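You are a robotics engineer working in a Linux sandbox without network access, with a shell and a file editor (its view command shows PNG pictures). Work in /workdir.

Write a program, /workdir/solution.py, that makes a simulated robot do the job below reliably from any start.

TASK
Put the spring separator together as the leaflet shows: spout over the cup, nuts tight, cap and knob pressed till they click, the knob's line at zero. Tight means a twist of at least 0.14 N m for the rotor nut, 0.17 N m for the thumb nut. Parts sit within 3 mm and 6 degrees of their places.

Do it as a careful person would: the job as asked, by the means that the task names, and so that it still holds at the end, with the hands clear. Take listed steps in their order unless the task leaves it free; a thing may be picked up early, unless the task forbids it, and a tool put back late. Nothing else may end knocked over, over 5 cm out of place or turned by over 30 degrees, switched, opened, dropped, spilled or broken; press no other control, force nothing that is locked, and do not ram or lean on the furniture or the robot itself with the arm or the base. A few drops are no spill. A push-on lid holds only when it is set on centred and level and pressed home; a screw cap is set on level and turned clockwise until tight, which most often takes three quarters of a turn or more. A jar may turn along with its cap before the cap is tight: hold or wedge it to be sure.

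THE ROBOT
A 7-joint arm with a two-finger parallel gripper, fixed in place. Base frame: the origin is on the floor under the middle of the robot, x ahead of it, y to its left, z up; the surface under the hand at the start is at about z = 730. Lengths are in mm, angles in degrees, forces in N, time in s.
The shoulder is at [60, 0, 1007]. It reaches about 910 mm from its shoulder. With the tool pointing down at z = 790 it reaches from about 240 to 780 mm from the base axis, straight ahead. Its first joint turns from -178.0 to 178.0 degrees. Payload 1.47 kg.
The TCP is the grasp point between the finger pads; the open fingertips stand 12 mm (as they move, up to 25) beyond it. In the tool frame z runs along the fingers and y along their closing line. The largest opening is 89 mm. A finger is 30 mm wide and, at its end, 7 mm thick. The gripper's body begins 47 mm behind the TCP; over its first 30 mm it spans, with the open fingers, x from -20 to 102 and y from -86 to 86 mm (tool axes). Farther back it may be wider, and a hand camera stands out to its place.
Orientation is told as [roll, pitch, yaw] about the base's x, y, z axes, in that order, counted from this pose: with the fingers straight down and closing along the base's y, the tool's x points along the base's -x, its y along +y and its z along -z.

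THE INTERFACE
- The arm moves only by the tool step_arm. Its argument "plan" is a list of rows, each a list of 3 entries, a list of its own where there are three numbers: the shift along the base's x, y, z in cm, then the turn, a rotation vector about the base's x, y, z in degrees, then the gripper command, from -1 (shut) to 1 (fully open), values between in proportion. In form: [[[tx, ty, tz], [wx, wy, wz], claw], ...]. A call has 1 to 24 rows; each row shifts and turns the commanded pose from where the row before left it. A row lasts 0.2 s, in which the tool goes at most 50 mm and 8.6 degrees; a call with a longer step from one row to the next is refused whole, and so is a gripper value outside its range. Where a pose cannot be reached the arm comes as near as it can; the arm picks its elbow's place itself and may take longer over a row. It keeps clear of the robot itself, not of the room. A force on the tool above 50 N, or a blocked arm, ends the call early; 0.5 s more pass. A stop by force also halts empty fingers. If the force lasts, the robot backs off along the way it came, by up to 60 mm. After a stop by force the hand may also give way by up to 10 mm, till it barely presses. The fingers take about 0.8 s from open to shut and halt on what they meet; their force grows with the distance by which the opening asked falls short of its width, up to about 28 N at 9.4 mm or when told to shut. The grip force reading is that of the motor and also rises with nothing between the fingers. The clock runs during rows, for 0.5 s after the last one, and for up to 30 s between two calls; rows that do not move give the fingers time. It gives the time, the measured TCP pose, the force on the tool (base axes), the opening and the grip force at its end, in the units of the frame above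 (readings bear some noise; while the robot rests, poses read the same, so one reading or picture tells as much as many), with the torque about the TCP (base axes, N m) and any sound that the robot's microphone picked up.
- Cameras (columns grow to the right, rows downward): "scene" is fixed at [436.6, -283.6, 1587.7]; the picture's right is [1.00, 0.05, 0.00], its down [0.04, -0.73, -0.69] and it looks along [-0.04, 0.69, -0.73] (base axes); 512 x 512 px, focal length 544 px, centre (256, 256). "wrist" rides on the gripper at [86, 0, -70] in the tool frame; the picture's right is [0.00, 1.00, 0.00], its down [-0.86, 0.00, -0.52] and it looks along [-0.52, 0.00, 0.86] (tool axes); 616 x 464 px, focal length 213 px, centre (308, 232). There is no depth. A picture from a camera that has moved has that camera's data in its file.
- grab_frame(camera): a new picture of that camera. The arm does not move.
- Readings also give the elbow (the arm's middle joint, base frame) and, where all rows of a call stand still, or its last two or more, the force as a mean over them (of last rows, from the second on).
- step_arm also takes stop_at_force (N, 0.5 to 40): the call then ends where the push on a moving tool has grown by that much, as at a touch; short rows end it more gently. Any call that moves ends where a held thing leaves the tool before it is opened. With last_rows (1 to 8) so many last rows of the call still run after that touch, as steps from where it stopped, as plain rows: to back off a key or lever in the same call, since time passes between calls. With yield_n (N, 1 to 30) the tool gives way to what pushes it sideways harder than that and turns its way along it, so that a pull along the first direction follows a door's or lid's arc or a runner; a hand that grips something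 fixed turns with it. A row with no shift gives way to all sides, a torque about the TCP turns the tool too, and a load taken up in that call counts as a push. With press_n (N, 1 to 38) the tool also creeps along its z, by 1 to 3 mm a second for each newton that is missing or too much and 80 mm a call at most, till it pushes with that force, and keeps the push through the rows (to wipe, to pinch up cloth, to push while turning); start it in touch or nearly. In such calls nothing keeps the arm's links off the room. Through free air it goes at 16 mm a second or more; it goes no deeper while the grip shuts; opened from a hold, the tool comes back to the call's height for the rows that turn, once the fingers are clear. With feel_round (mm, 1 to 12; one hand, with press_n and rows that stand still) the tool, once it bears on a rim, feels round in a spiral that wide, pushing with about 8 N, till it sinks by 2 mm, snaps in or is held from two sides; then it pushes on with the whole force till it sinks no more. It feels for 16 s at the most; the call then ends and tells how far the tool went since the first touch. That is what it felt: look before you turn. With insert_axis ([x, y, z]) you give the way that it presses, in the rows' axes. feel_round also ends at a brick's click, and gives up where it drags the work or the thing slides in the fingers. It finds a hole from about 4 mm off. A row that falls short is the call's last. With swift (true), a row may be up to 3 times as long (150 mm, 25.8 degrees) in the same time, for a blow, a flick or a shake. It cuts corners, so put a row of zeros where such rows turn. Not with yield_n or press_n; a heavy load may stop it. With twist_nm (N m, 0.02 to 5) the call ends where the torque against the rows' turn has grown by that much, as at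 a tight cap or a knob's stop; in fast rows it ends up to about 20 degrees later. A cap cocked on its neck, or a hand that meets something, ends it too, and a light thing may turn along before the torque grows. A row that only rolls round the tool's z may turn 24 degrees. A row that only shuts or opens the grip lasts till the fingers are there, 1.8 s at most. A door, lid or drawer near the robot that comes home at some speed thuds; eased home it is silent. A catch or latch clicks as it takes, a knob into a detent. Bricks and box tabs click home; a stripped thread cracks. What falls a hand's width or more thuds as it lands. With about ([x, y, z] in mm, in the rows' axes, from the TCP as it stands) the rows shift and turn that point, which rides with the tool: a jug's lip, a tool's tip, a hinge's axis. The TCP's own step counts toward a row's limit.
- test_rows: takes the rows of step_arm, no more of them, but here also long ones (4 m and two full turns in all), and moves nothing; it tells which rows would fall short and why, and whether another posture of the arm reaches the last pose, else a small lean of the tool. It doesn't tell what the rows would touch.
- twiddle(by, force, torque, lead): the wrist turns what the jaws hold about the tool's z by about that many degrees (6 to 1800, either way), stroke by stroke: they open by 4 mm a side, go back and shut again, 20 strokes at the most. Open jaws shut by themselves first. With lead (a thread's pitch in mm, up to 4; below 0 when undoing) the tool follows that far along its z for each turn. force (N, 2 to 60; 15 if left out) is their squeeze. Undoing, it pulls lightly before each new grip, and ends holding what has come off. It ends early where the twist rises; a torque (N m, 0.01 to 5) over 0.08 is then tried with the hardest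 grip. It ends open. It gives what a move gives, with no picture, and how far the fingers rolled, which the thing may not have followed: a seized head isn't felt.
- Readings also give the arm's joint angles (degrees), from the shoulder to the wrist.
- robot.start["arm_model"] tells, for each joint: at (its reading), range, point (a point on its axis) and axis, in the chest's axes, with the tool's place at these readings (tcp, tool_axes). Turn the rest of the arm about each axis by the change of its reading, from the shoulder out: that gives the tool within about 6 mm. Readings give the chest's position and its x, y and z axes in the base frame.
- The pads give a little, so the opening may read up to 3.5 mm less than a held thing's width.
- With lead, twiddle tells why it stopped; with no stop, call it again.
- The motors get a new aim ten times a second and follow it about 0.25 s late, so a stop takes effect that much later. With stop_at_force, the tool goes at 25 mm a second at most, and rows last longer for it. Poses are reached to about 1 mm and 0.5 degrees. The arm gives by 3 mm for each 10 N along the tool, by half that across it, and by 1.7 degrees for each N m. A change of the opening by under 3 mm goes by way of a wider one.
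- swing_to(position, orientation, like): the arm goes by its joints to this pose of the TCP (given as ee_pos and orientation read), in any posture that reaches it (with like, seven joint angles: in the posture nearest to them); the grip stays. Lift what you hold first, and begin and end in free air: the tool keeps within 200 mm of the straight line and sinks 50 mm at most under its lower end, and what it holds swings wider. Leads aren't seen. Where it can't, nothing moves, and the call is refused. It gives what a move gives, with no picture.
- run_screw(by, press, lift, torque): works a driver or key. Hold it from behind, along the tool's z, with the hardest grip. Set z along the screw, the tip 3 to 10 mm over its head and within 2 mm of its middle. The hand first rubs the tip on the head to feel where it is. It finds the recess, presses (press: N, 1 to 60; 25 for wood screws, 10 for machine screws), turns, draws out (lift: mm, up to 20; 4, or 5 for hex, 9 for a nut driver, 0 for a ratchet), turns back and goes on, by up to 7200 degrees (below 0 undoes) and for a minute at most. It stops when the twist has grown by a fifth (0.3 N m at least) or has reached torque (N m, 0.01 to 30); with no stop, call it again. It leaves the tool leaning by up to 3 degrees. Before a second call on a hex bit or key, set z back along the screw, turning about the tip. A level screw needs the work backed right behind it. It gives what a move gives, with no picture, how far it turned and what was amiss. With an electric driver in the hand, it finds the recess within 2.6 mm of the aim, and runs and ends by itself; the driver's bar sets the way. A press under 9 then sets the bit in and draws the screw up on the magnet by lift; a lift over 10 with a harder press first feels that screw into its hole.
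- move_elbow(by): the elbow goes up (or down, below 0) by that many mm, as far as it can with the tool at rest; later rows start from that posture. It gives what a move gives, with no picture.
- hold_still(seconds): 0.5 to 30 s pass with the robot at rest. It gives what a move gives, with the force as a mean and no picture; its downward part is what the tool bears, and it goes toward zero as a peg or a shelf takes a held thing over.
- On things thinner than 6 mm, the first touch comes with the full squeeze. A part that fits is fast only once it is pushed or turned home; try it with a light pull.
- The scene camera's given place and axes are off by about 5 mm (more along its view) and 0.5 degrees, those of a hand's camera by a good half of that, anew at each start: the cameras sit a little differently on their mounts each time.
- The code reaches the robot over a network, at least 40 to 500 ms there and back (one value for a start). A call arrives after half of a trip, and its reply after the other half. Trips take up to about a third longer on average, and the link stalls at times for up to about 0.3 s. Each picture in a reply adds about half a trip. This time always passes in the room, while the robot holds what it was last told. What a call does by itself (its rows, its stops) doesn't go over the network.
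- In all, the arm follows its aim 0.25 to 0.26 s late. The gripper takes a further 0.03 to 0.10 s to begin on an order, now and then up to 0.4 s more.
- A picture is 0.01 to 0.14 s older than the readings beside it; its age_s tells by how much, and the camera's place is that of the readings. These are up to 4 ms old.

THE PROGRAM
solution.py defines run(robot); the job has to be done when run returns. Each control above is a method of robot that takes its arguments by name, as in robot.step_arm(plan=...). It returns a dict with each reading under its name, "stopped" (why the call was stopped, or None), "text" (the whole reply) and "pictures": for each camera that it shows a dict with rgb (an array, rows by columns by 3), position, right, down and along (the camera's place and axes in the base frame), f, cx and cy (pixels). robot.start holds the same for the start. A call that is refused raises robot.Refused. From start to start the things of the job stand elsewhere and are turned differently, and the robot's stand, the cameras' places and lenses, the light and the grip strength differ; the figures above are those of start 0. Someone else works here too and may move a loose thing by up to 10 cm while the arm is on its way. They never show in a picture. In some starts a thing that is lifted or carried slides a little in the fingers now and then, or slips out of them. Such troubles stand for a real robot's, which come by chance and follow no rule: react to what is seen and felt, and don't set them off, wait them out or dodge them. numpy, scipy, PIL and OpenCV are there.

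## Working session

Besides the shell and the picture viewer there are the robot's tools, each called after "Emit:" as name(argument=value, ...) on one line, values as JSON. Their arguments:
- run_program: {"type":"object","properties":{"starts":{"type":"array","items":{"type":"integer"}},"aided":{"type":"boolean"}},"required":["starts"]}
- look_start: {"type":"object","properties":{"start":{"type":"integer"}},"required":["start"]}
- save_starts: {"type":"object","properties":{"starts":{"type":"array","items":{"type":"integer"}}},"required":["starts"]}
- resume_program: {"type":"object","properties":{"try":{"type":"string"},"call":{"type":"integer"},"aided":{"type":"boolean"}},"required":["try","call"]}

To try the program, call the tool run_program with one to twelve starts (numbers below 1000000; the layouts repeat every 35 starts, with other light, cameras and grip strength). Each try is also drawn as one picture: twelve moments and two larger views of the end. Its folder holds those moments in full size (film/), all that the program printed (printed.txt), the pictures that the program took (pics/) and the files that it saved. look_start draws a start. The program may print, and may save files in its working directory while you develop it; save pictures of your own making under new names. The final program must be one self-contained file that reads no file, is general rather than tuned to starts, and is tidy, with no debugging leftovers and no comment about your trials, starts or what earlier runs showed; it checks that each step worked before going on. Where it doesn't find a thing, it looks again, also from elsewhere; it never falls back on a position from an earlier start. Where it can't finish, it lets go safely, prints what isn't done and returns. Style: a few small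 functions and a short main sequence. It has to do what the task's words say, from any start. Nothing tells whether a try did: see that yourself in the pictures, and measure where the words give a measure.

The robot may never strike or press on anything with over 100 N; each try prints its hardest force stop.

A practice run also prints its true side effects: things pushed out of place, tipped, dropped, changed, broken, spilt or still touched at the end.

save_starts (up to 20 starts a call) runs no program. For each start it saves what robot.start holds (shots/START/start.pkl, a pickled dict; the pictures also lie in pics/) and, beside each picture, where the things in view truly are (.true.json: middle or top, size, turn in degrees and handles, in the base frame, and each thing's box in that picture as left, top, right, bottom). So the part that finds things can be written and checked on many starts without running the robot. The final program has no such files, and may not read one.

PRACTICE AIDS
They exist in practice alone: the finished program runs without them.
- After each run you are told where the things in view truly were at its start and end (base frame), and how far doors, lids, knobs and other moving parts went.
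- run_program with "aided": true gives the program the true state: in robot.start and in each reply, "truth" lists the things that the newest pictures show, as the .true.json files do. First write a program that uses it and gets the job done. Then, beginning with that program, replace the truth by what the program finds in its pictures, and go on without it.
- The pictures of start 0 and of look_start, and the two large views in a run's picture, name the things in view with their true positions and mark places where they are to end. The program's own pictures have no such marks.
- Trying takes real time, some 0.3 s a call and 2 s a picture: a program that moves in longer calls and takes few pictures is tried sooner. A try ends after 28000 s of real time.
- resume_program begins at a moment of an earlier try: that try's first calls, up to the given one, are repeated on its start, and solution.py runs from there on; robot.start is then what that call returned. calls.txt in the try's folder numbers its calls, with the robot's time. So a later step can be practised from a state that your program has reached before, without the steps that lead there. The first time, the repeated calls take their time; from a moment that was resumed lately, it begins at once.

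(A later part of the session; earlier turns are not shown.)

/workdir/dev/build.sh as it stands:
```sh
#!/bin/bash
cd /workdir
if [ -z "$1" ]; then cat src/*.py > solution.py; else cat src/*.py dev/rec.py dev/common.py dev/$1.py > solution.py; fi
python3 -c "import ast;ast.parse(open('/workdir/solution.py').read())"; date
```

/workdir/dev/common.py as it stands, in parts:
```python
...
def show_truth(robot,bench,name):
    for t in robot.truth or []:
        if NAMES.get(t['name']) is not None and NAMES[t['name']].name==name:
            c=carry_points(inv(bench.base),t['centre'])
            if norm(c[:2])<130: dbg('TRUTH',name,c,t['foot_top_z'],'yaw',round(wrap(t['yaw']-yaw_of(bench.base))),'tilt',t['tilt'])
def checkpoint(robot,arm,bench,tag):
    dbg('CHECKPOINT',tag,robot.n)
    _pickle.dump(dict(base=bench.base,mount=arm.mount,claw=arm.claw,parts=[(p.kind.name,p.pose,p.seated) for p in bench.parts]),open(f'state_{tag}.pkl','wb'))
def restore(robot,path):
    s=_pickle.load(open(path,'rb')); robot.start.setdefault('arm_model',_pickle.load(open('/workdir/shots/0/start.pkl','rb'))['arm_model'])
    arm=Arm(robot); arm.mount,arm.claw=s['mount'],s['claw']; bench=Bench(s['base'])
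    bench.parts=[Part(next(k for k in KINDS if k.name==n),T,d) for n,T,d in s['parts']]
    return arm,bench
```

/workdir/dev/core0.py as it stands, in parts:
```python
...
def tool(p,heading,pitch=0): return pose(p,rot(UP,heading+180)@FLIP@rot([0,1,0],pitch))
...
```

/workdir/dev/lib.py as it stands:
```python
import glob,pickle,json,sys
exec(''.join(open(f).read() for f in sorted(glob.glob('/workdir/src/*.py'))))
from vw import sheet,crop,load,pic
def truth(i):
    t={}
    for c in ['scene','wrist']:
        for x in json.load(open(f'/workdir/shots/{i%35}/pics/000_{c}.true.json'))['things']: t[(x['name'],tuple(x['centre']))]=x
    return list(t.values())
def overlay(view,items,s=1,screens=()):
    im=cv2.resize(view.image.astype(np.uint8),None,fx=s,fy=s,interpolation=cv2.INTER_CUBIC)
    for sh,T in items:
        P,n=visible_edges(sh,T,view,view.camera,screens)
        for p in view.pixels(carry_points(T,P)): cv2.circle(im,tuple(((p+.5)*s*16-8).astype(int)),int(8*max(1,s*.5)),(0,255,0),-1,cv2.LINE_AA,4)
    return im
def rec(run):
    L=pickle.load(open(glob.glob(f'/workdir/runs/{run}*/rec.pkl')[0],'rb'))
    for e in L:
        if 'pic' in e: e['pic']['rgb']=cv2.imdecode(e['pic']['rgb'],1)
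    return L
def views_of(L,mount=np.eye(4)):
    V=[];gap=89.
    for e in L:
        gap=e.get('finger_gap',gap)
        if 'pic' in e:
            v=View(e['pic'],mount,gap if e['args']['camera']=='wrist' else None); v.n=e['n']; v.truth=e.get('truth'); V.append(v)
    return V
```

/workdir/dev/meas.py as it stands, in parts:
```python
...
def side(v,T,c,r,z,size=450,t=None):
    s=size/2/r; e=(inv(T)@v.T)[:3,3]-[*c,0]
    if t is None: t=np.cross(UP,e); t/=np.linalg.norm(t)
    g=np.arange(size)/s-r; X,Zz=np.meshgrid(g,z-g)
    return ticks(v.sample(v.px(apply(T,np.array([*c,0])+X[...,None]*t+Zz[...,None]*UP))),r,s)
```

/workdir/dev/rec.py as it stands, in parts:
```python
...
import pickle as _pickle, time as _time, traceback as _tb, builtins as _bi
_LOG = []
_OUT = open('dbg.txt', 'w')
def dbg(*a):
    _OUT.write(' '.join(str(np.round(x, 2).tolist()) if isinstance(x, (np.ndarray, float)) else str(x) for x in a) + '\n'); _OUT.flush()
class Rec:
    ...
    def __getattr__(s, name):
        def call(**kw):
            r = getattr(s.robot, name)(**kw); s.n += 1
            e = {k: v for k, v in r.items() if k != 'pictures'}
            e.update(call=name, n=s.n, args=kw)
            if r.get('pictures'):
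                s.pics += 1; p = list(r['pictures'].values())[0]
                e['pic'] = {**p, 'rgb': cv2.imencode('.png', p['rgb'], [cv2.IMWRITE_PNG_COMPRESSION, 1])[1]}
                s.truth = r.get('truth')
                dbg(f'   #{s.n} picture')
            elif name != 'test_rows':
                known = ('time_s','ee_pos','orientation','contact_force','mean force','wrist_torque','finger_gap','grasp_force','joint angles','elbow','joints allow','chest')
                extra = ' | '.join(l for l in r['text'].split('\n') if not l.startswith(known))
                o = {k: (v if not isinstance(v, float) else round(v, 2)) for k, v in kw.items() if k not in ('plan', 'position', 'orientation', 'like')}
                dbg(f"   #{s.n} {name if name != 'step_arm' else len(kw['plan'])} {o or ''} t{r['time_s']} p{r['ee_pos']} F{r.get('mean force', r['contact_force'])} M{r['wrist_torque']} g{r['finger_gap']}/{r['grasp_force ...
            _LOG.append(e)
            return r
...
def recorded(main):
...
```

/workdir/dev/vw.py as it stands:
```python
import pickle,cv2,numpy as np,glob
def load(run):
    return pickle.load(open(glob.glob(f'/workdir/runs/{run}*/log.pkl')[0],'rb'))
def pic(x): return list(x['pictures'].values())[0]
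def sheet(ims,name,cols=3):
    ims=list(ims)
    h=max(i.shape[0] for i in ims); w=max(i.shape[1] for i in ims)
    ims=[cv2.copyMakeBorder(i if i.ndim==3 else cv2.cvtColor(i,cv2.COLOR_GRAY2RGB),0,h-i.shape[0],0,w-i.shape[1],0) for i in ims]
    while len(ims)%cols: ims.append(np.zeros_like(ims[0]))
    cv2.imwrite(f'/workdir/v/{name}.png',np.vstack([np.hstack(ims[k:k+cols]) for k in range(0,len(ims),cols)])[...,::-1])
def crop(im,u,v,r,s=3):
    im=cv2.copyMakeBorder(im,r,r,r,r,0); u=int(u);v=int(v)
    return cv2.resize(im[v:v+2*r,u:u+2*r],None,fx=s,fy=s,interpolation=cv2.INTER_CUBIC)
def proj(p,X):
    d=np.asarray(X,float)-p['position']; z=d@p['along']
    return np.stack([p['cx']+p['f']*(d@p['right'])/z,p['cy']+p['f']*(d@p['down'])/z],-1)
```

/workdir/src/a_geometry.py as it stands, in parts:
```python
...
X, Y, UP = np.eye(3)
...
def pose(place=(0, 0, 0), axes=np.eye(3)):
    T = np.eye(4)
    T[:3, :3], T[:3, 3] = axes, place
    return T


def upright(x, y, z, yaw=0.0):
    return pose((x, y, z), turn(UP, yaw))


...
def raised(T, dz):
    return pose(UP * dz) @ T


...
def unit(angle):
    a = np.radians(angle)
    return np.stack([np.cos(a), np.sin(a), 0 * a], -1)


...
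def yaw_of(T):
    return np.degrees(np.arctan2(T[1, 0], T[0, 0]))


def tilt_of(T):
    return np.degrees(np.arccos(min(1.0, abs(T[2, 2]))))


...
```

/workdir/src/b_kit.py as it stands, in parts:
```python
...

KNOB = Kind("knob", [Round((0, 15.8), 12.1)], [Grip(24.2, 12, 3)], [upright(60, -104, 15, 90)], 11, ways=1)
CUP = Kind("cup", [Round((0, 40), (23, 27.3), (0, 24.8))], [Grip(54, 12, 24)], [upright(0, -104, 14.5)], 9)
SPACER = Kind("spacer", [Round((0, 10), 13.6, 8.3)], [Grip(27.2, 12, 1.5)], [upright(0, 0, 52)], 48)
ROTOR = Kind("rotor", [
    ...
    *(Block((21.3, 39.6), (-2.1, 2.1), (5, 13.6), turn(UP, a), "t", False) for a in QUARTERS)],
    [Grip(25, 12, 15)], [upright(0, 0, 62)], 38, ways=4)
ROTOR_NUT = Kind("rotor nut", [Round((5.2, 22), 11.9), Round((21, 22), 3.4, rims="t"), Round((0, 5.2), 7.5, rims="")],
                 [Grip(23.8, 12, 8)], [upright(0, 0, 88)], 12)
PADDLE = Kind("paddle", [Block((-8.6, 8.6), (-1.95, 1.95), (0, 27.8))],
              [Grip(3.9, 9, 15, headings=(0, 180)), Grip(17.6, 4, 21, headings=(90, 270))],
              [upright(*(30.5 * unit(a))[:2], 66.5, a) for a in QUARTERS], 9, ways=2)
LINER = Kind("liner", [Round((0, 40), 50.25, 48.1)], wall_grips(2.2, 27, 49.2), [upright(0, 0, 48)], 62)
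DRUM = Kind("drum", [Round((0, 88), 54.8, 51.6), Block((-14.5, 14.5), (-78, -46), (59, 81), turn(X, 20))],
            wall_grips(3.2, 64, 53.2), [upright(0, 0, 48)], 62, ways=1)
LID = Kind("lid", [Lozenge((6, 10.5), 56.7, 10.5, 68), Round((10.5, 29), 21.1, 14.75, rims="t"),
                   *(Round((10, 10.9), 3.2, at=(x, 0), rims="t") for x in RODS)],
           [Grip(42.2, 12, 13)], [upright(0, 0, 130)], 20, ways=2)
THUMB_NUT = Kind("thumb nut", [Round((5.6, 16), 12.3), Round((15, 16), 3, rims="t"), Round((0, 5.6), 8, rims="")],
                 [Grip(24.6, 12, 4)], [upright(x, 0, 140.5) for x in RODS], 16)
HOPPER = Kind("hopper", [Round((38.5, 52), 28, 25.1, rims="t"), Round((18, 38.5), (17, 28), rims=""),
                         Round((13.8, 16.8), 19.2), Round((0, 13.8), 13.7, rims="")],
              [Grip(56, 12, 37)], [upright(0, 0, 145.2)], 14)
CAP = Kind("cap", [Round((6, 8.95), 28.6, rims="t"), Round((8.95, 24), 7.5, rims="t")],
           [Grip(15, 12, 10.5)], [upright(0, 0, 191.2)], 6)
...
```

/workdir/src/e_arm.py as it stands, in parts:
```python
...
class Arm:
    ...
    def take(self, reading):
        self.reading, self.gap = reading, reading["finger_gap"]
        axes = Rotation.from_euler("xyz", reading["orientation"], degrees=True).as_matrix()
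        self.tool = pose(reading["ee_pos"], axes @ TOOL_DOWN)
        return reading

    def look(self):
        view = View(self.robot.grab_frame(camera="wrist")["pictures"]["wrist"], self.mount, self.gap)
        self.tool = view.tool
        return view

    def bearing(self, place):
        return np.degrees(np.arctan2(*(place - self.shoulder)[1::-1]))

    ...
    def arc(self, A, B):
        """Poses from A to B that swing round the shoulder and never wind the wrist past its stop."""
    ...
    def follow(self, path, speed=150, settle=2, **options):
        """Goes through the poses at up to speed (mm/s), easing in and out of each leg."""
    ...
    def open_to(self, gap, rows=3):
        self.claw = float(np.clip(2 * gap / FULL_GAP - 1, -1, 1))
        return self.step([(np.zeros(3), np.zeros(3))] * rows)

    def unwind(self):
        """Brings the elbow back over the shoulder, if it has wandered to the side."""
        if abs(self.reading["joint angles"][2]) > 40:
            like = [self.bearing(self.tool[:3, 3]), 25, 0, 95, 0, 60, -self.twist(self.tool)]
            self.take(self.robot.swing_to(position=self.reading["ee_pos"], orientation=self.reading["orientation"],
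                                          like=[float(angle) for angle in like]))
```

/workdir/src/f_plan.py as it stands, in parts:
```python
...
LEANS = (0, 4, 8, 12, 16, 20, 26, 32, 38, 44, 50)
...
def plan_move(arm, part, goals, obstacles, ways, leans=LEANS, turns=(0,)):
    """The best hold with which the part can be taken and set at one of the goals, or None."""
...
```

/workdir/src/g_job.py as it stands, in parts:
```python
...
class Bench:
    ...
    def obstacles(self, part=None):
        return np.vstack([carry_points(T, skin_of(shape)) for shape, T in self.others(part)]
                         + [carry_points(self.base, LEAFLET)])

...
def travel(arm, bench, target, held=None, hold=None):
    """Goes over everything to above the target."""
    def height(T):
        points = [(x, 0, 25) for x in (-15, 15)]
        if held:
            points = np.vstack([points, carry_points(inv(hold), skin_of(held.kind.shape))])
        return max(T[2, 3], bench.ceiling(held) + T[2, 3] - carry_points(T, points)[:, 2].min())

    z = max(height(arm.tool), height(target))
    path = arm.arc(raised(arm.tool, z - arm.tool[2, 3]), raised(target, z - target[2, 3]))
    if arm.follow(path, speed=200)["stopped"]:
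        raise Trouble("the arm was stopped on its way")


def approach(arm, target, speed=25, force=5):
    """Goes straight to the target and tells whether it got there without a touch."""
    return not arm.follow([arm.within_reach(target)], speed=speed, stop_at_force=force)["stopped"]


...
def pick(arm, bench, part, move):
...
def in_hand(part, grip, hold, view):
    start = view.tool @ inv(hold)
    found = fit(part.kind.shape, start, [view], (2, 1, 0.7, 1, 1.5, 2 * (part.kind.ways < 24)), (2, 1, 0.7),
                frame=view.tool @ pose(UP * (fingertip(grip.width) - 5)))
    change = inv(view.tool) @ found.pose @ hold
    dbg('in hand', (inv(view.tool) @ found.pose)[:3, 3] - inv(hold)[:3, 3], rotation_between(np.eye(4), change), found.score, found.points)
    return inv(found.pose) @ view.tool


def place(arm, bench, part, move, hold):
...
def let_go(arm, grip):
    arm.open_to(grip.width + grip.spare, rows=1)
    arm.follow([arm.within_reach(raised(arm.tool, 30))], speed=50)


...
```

View /workdir/v/a.png

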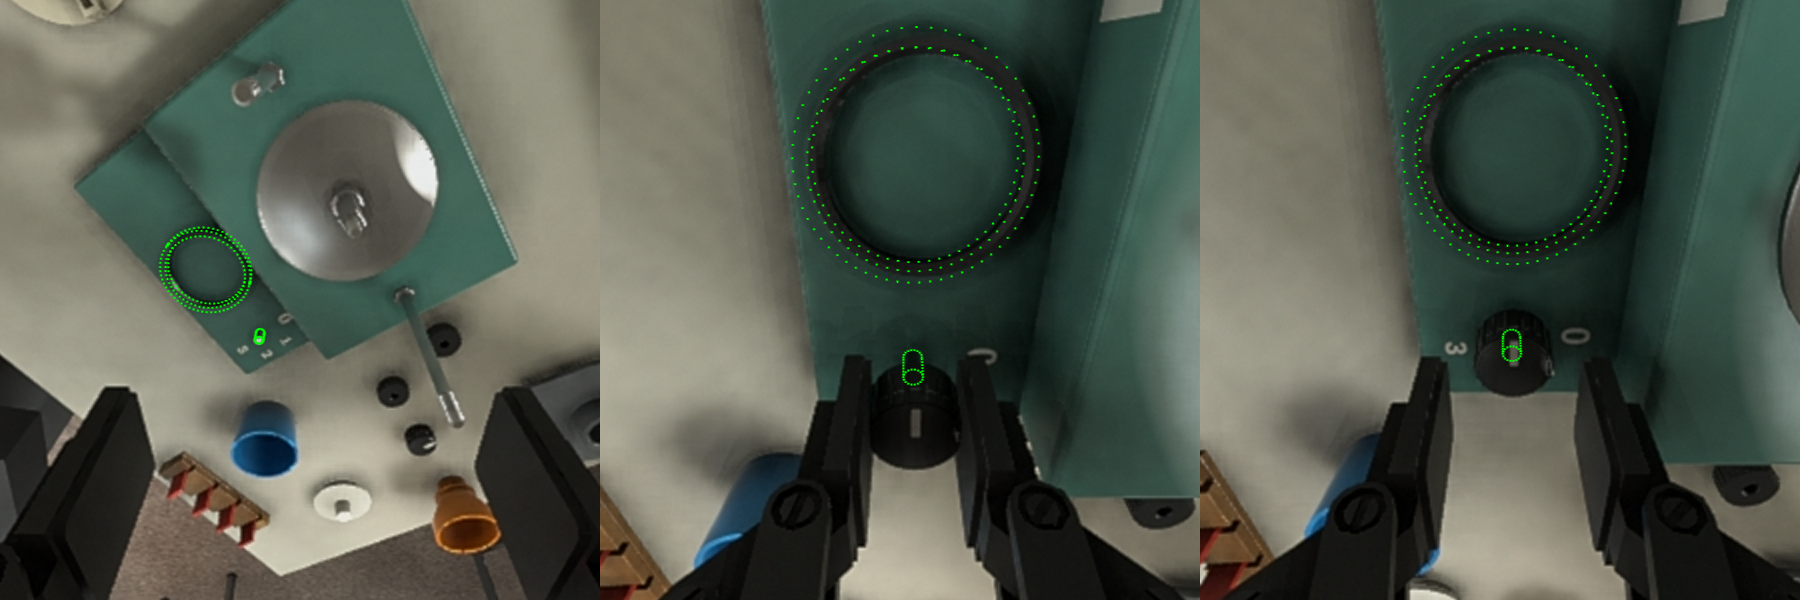

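```bash
cd /workdir && python3 - <<'EOF'
p='src/b_kit.py'; s=open(p).read()
s=s.replace("upright(60, -104, 15, 90)], 11","upright(60, -104, 16)], 10").replace("upright(0, -104, 14.5)], 9","upright(0, -102.2, 16)], 6")
s=s.replace("[upright(0, 0, 52)], 48","[upright(0, 0, 53)], 47").replace("[upright(0, 0, 62)], 38","[upright(0, 0, 63)], 37").replace("[upright(0, 0, 88)], 12","[upright(0, 0, 89)], 11")
s=s.replace("[:2], 66.5, a)","[:2], 67.5, a)").replace("upright(0, 0, 48)], 62","upright(0, 0, 50)], 62")
s=s.replace("upright(0, 0, 130)","upright(0, 0, 132)").replace("upright(x, 0, 140.5)","upright(x, 0, 142.5)").replace("145.2","147.2").replace("191.2","193.2")
open(p,'w').write(s)
p='src/e_arm.py'; s=open(p).read()
s=s[:s.index("    def unwind(self):")]+'''    def raise_elbow(self):
        """Brings the elbow back over the line from shoulder to hand, if it has wandered to the side."""
        wrist = self.tool[:3, 3] - self.hand_length * self.tool[:3, 2]
        if abs((self.reading["elbow"] - self.shoulder) @ unit(self.bearing(wrist) + 90)) > 25:
            self.take(self.robot.move_elbow(by=100))


'''
open(p,'w').write(s)
p='src/g_job.py'; s=open(p).read()
s=s.replace('''    z = max(height(arm.tool), height(target))
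    path = arm.arc(raised(arm.tool, z - arm.tool[2, 3]), raised(target, z - target[2, 3]))
''','''    arm.raise_elbow()
    z = max(height(arm.tool), height(target))
    path = arm.arc(raised(arm.tool, z - arm.tool[2, 3]), raised(target, z - target[2, 3]))
''')
s=s.replace("(2, 1, 0.7, 1, 1.5, 2 * (part.kind.ways < 24)), (2, 1, 0.7),","(4, 1, 4, 1, 3, 2 * (part.kind.ways < 24)), (3, 2, 1, 0.7),")
open(p,'w').write(s)
p='dev/rec.py'; s=open(p).read()
s=s.replace("""j3={r['joint angles'][2]:.0f} {extra}")""","""j3={r['joint angles'][2]:.0f} {extra.replace('the force on the tool changed by as much as was asked','FORCE').replace("; the commanded pose now lies on the row's line, as far along as the tool got",'')}")""".replace('''"; the commanded pose now lies on the row's line, as far along as the tool got"''','_CUT'))
s=s.replace("_LOG = []","_LOG = []\n_CUT = \"; the commanded pose now lies on the row's line, as far along as the tool got\"")
s=s.replace("""p{r['ee_pos']} F""","""p{r['ee_pos']} y{r['orientation'][2]:.0f} F""")
open(p,'w').write(s)
EOF
cat > dev/e6.py <<'EOF'
def strokes(robot,arm,bench,part,grip,hold,span):
    S=arm.tool; axis=part.pose[:3,3]; z0=S[2,3]
    def at(angle,dz): return pose(axis+UP*dz)@upright(0,0,0,angle)@pose(-axis)@S
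    dz=0; light=grip.width-5
    for k in range(45):
        n=int(np.ceil(span/8.3))
        r=arm.follow([at(-span*(i+1)/n,dz-span/360*(i+1)/n) for i in range(n)],twist_nm=0.08,settle=0)
        if r['stopped']: break
        dz-=span/360
        arm.open_to(grip.width+7,rows=1)
        arm.follow([at(-span*(1-(i+1)/n),dz) for i in range(n)],settle=0)
        arm.open_to(light,rows=1)
        if k%6==0: arm.look(); show_truth(robot,bench,part.kind.name)
    arm.look(); show_truth(robot,bench,part.kind.name)
    arm.open_to(grip.width+7,rows=1)
    arm.follow([at(-span*(1-(i+1)/n),dz) for i in range(n)],settle=0)
    arm.open_to(0,rows=1)
    for i in range(8):
        r=arm.follow([at(-1.5*(2*i+1),dz),at(-3*(i+1),dz)])
        if r['wrist_torque'][2]**2>0.28**2: break
    arm.look(); show_truth(robot,bench,part.kind.name)
def main(robot):
    arm,bench=restore(robot,'/workdir/runs/008_start0/state_nut.pkl')
    for p in bench.parts:
        if p.seated: p.pose=bench.base@p.kind.seats[0]
    arm.claw=-0.2
    arm.follow([raised(arm.tool,30)])
    for kind in (PADDLE,LINER,DRUM,LID,THUMB_NUT,HOPPER,CAP):
      for k,seat in enumerate(kind.seats):
        part=next(p for p in bench.parts if p.kind is kind and not p.seated)
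        move=plan_move(arm,part,[bench.base@seat],bench.obstacles(part),kind.ways,leans=(12,) if kind is THUMB_NUT and k==1 else LEANS,turns=(0,-45,-90) if kind is THUMB_NUT else (0,))
        dbg('PLAN',kind.name,tilt_of(move.hold),move.grip.side,yaw_of(move.hold))
        hold=pick(arm,bench,part,move)
        place(arm,bench,part,move,hold)
        if kind is THUMB_NUT:
            checkpoint(robot,arm,bench,f'set{k}'); strokes(robot,arm,bench,part,move.grip,hold,90)
        if kind is CAP:
            for f in (10,18,26):
                approach(arm,raised(arm.tool,-14),speed=4,force=f)
                arm.look(); dbg('press',(inv(part.pose)@arm.tool@inv(hold))[:3,3]); show_truth(robot,bench,kind.name)
                if 'click' in arm.reading['text']: break
        let_go(arm,move.grip); arm.look(); show_truth(robot,bench,kind.name)
        checkpoint(robot,arm,bench,kind.name.replace(' ','')+str(k))
run=recorded(main)
EOF
dev/build.sh e6; tail -3 runs/008_start0/calls.txt | cut -c1-200
```

```text
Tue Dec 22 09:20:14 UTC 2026
132 330.0 s grab_frame
133 384.8 s twiddle
134 385.0 s grab_frame
```

Emit:
resume_program(try="008_start0", call=134, aided=true)

```text
start 0: the program ran to its end; ended at 1188 s after 439 calls; force stops 0; side effects: none; picture: runs/009_start0/film.png
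truly, at the start (base frame, mm): spacer ring middle [138.0, 445.0, 735.0], turned -168.0 degrees; rotor middle [237.0, 615.0, 743.0], turned -148.0 degrees; rotor paddle middle [323.0, 230.0, 749.0], turned 50.0 degrees; rotor paddle middle [347.0, 209.0, 749.0], turned 50.0 degrees; rotor paddle middle [372.0, 188.0, 749.0], turned 50.0 degrees; rotor paddle middle [396.0, 168.0, 749.0], turned 50.0 degrees; liner ring middle [92.0, 677.0, 750.0], turned 150.0 degrees; catch cup middle [393.0, 306.0, 750.0], turned 94.0 degrees; separator drum middle [188.0, 799.0, 774.0], turned -128.0 degrees; drum lid middle [661.0, 378.0, 744.0], turned 177.0 degrees; hopper middle [584.0, 257.0, 756.0], turned -43.0 degrees; rotor nut middle [31.0, 562.0, 741.0], turned -153.0 degrees; thumb nut middle [487.0, 368.0, 738.0], turned 100.0 degrees; thumb nut middle [507.0, 425.0, 738.0], turned 177.0 degrees; hopper cap middle [483.0, 217.0, 742.0], turned 30.0 degrees; speed knob middle [529.0, 318.0, 738.0], turned -46.0 degrees
truly, at the end (base frame, mm): rotor middle [403.0, 523.0, 806.0], turned -135.0 degrees; rotor paddle middle [423.0, 545.0, 812.0], turned 45.0 degrees; rotor paddle middle [381.0, 545.0, 812.0], turned 134.0 degrees; rotor paddle middle [381.0, 502.0, 812.0], turned 45.0 degrees; liner ring middle [403.0, 524.0, 800.0], turned 151.0 degrees; catch cup middle [331.0, 451.0, 766.0], turned 105.0 degrees; separator drum middle [384.0, 512.0, 824.0], turned -56.0 degrees; drum lid middle [621.0, 440.0, 744.0], turned 177.0 degrees; hopper middle [390.0, 530.0, 860.0], turned -12.0 degrees; rotor nut middle [403.0, 523.0, 830.0], turned -165.0 degrees; thumb nut middle [355.0, 571.0, 882.0], turned 171.0 degrees; thumb nut middle [451.0, 475.0, 882.0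], turned 179.0 degrees; hopper cap middle [437.0, 523.0, 824.0], turned 70.0 degrees; speed knob middle [372.0, 407.0, 756.0], turned 45.0 degrees; separator base middle [378.0, 498.0, 808.0], turned -45.0 degrees; separator leaflet middle [625.0, 724.0, 863.0], turned -47.0 degrees
```

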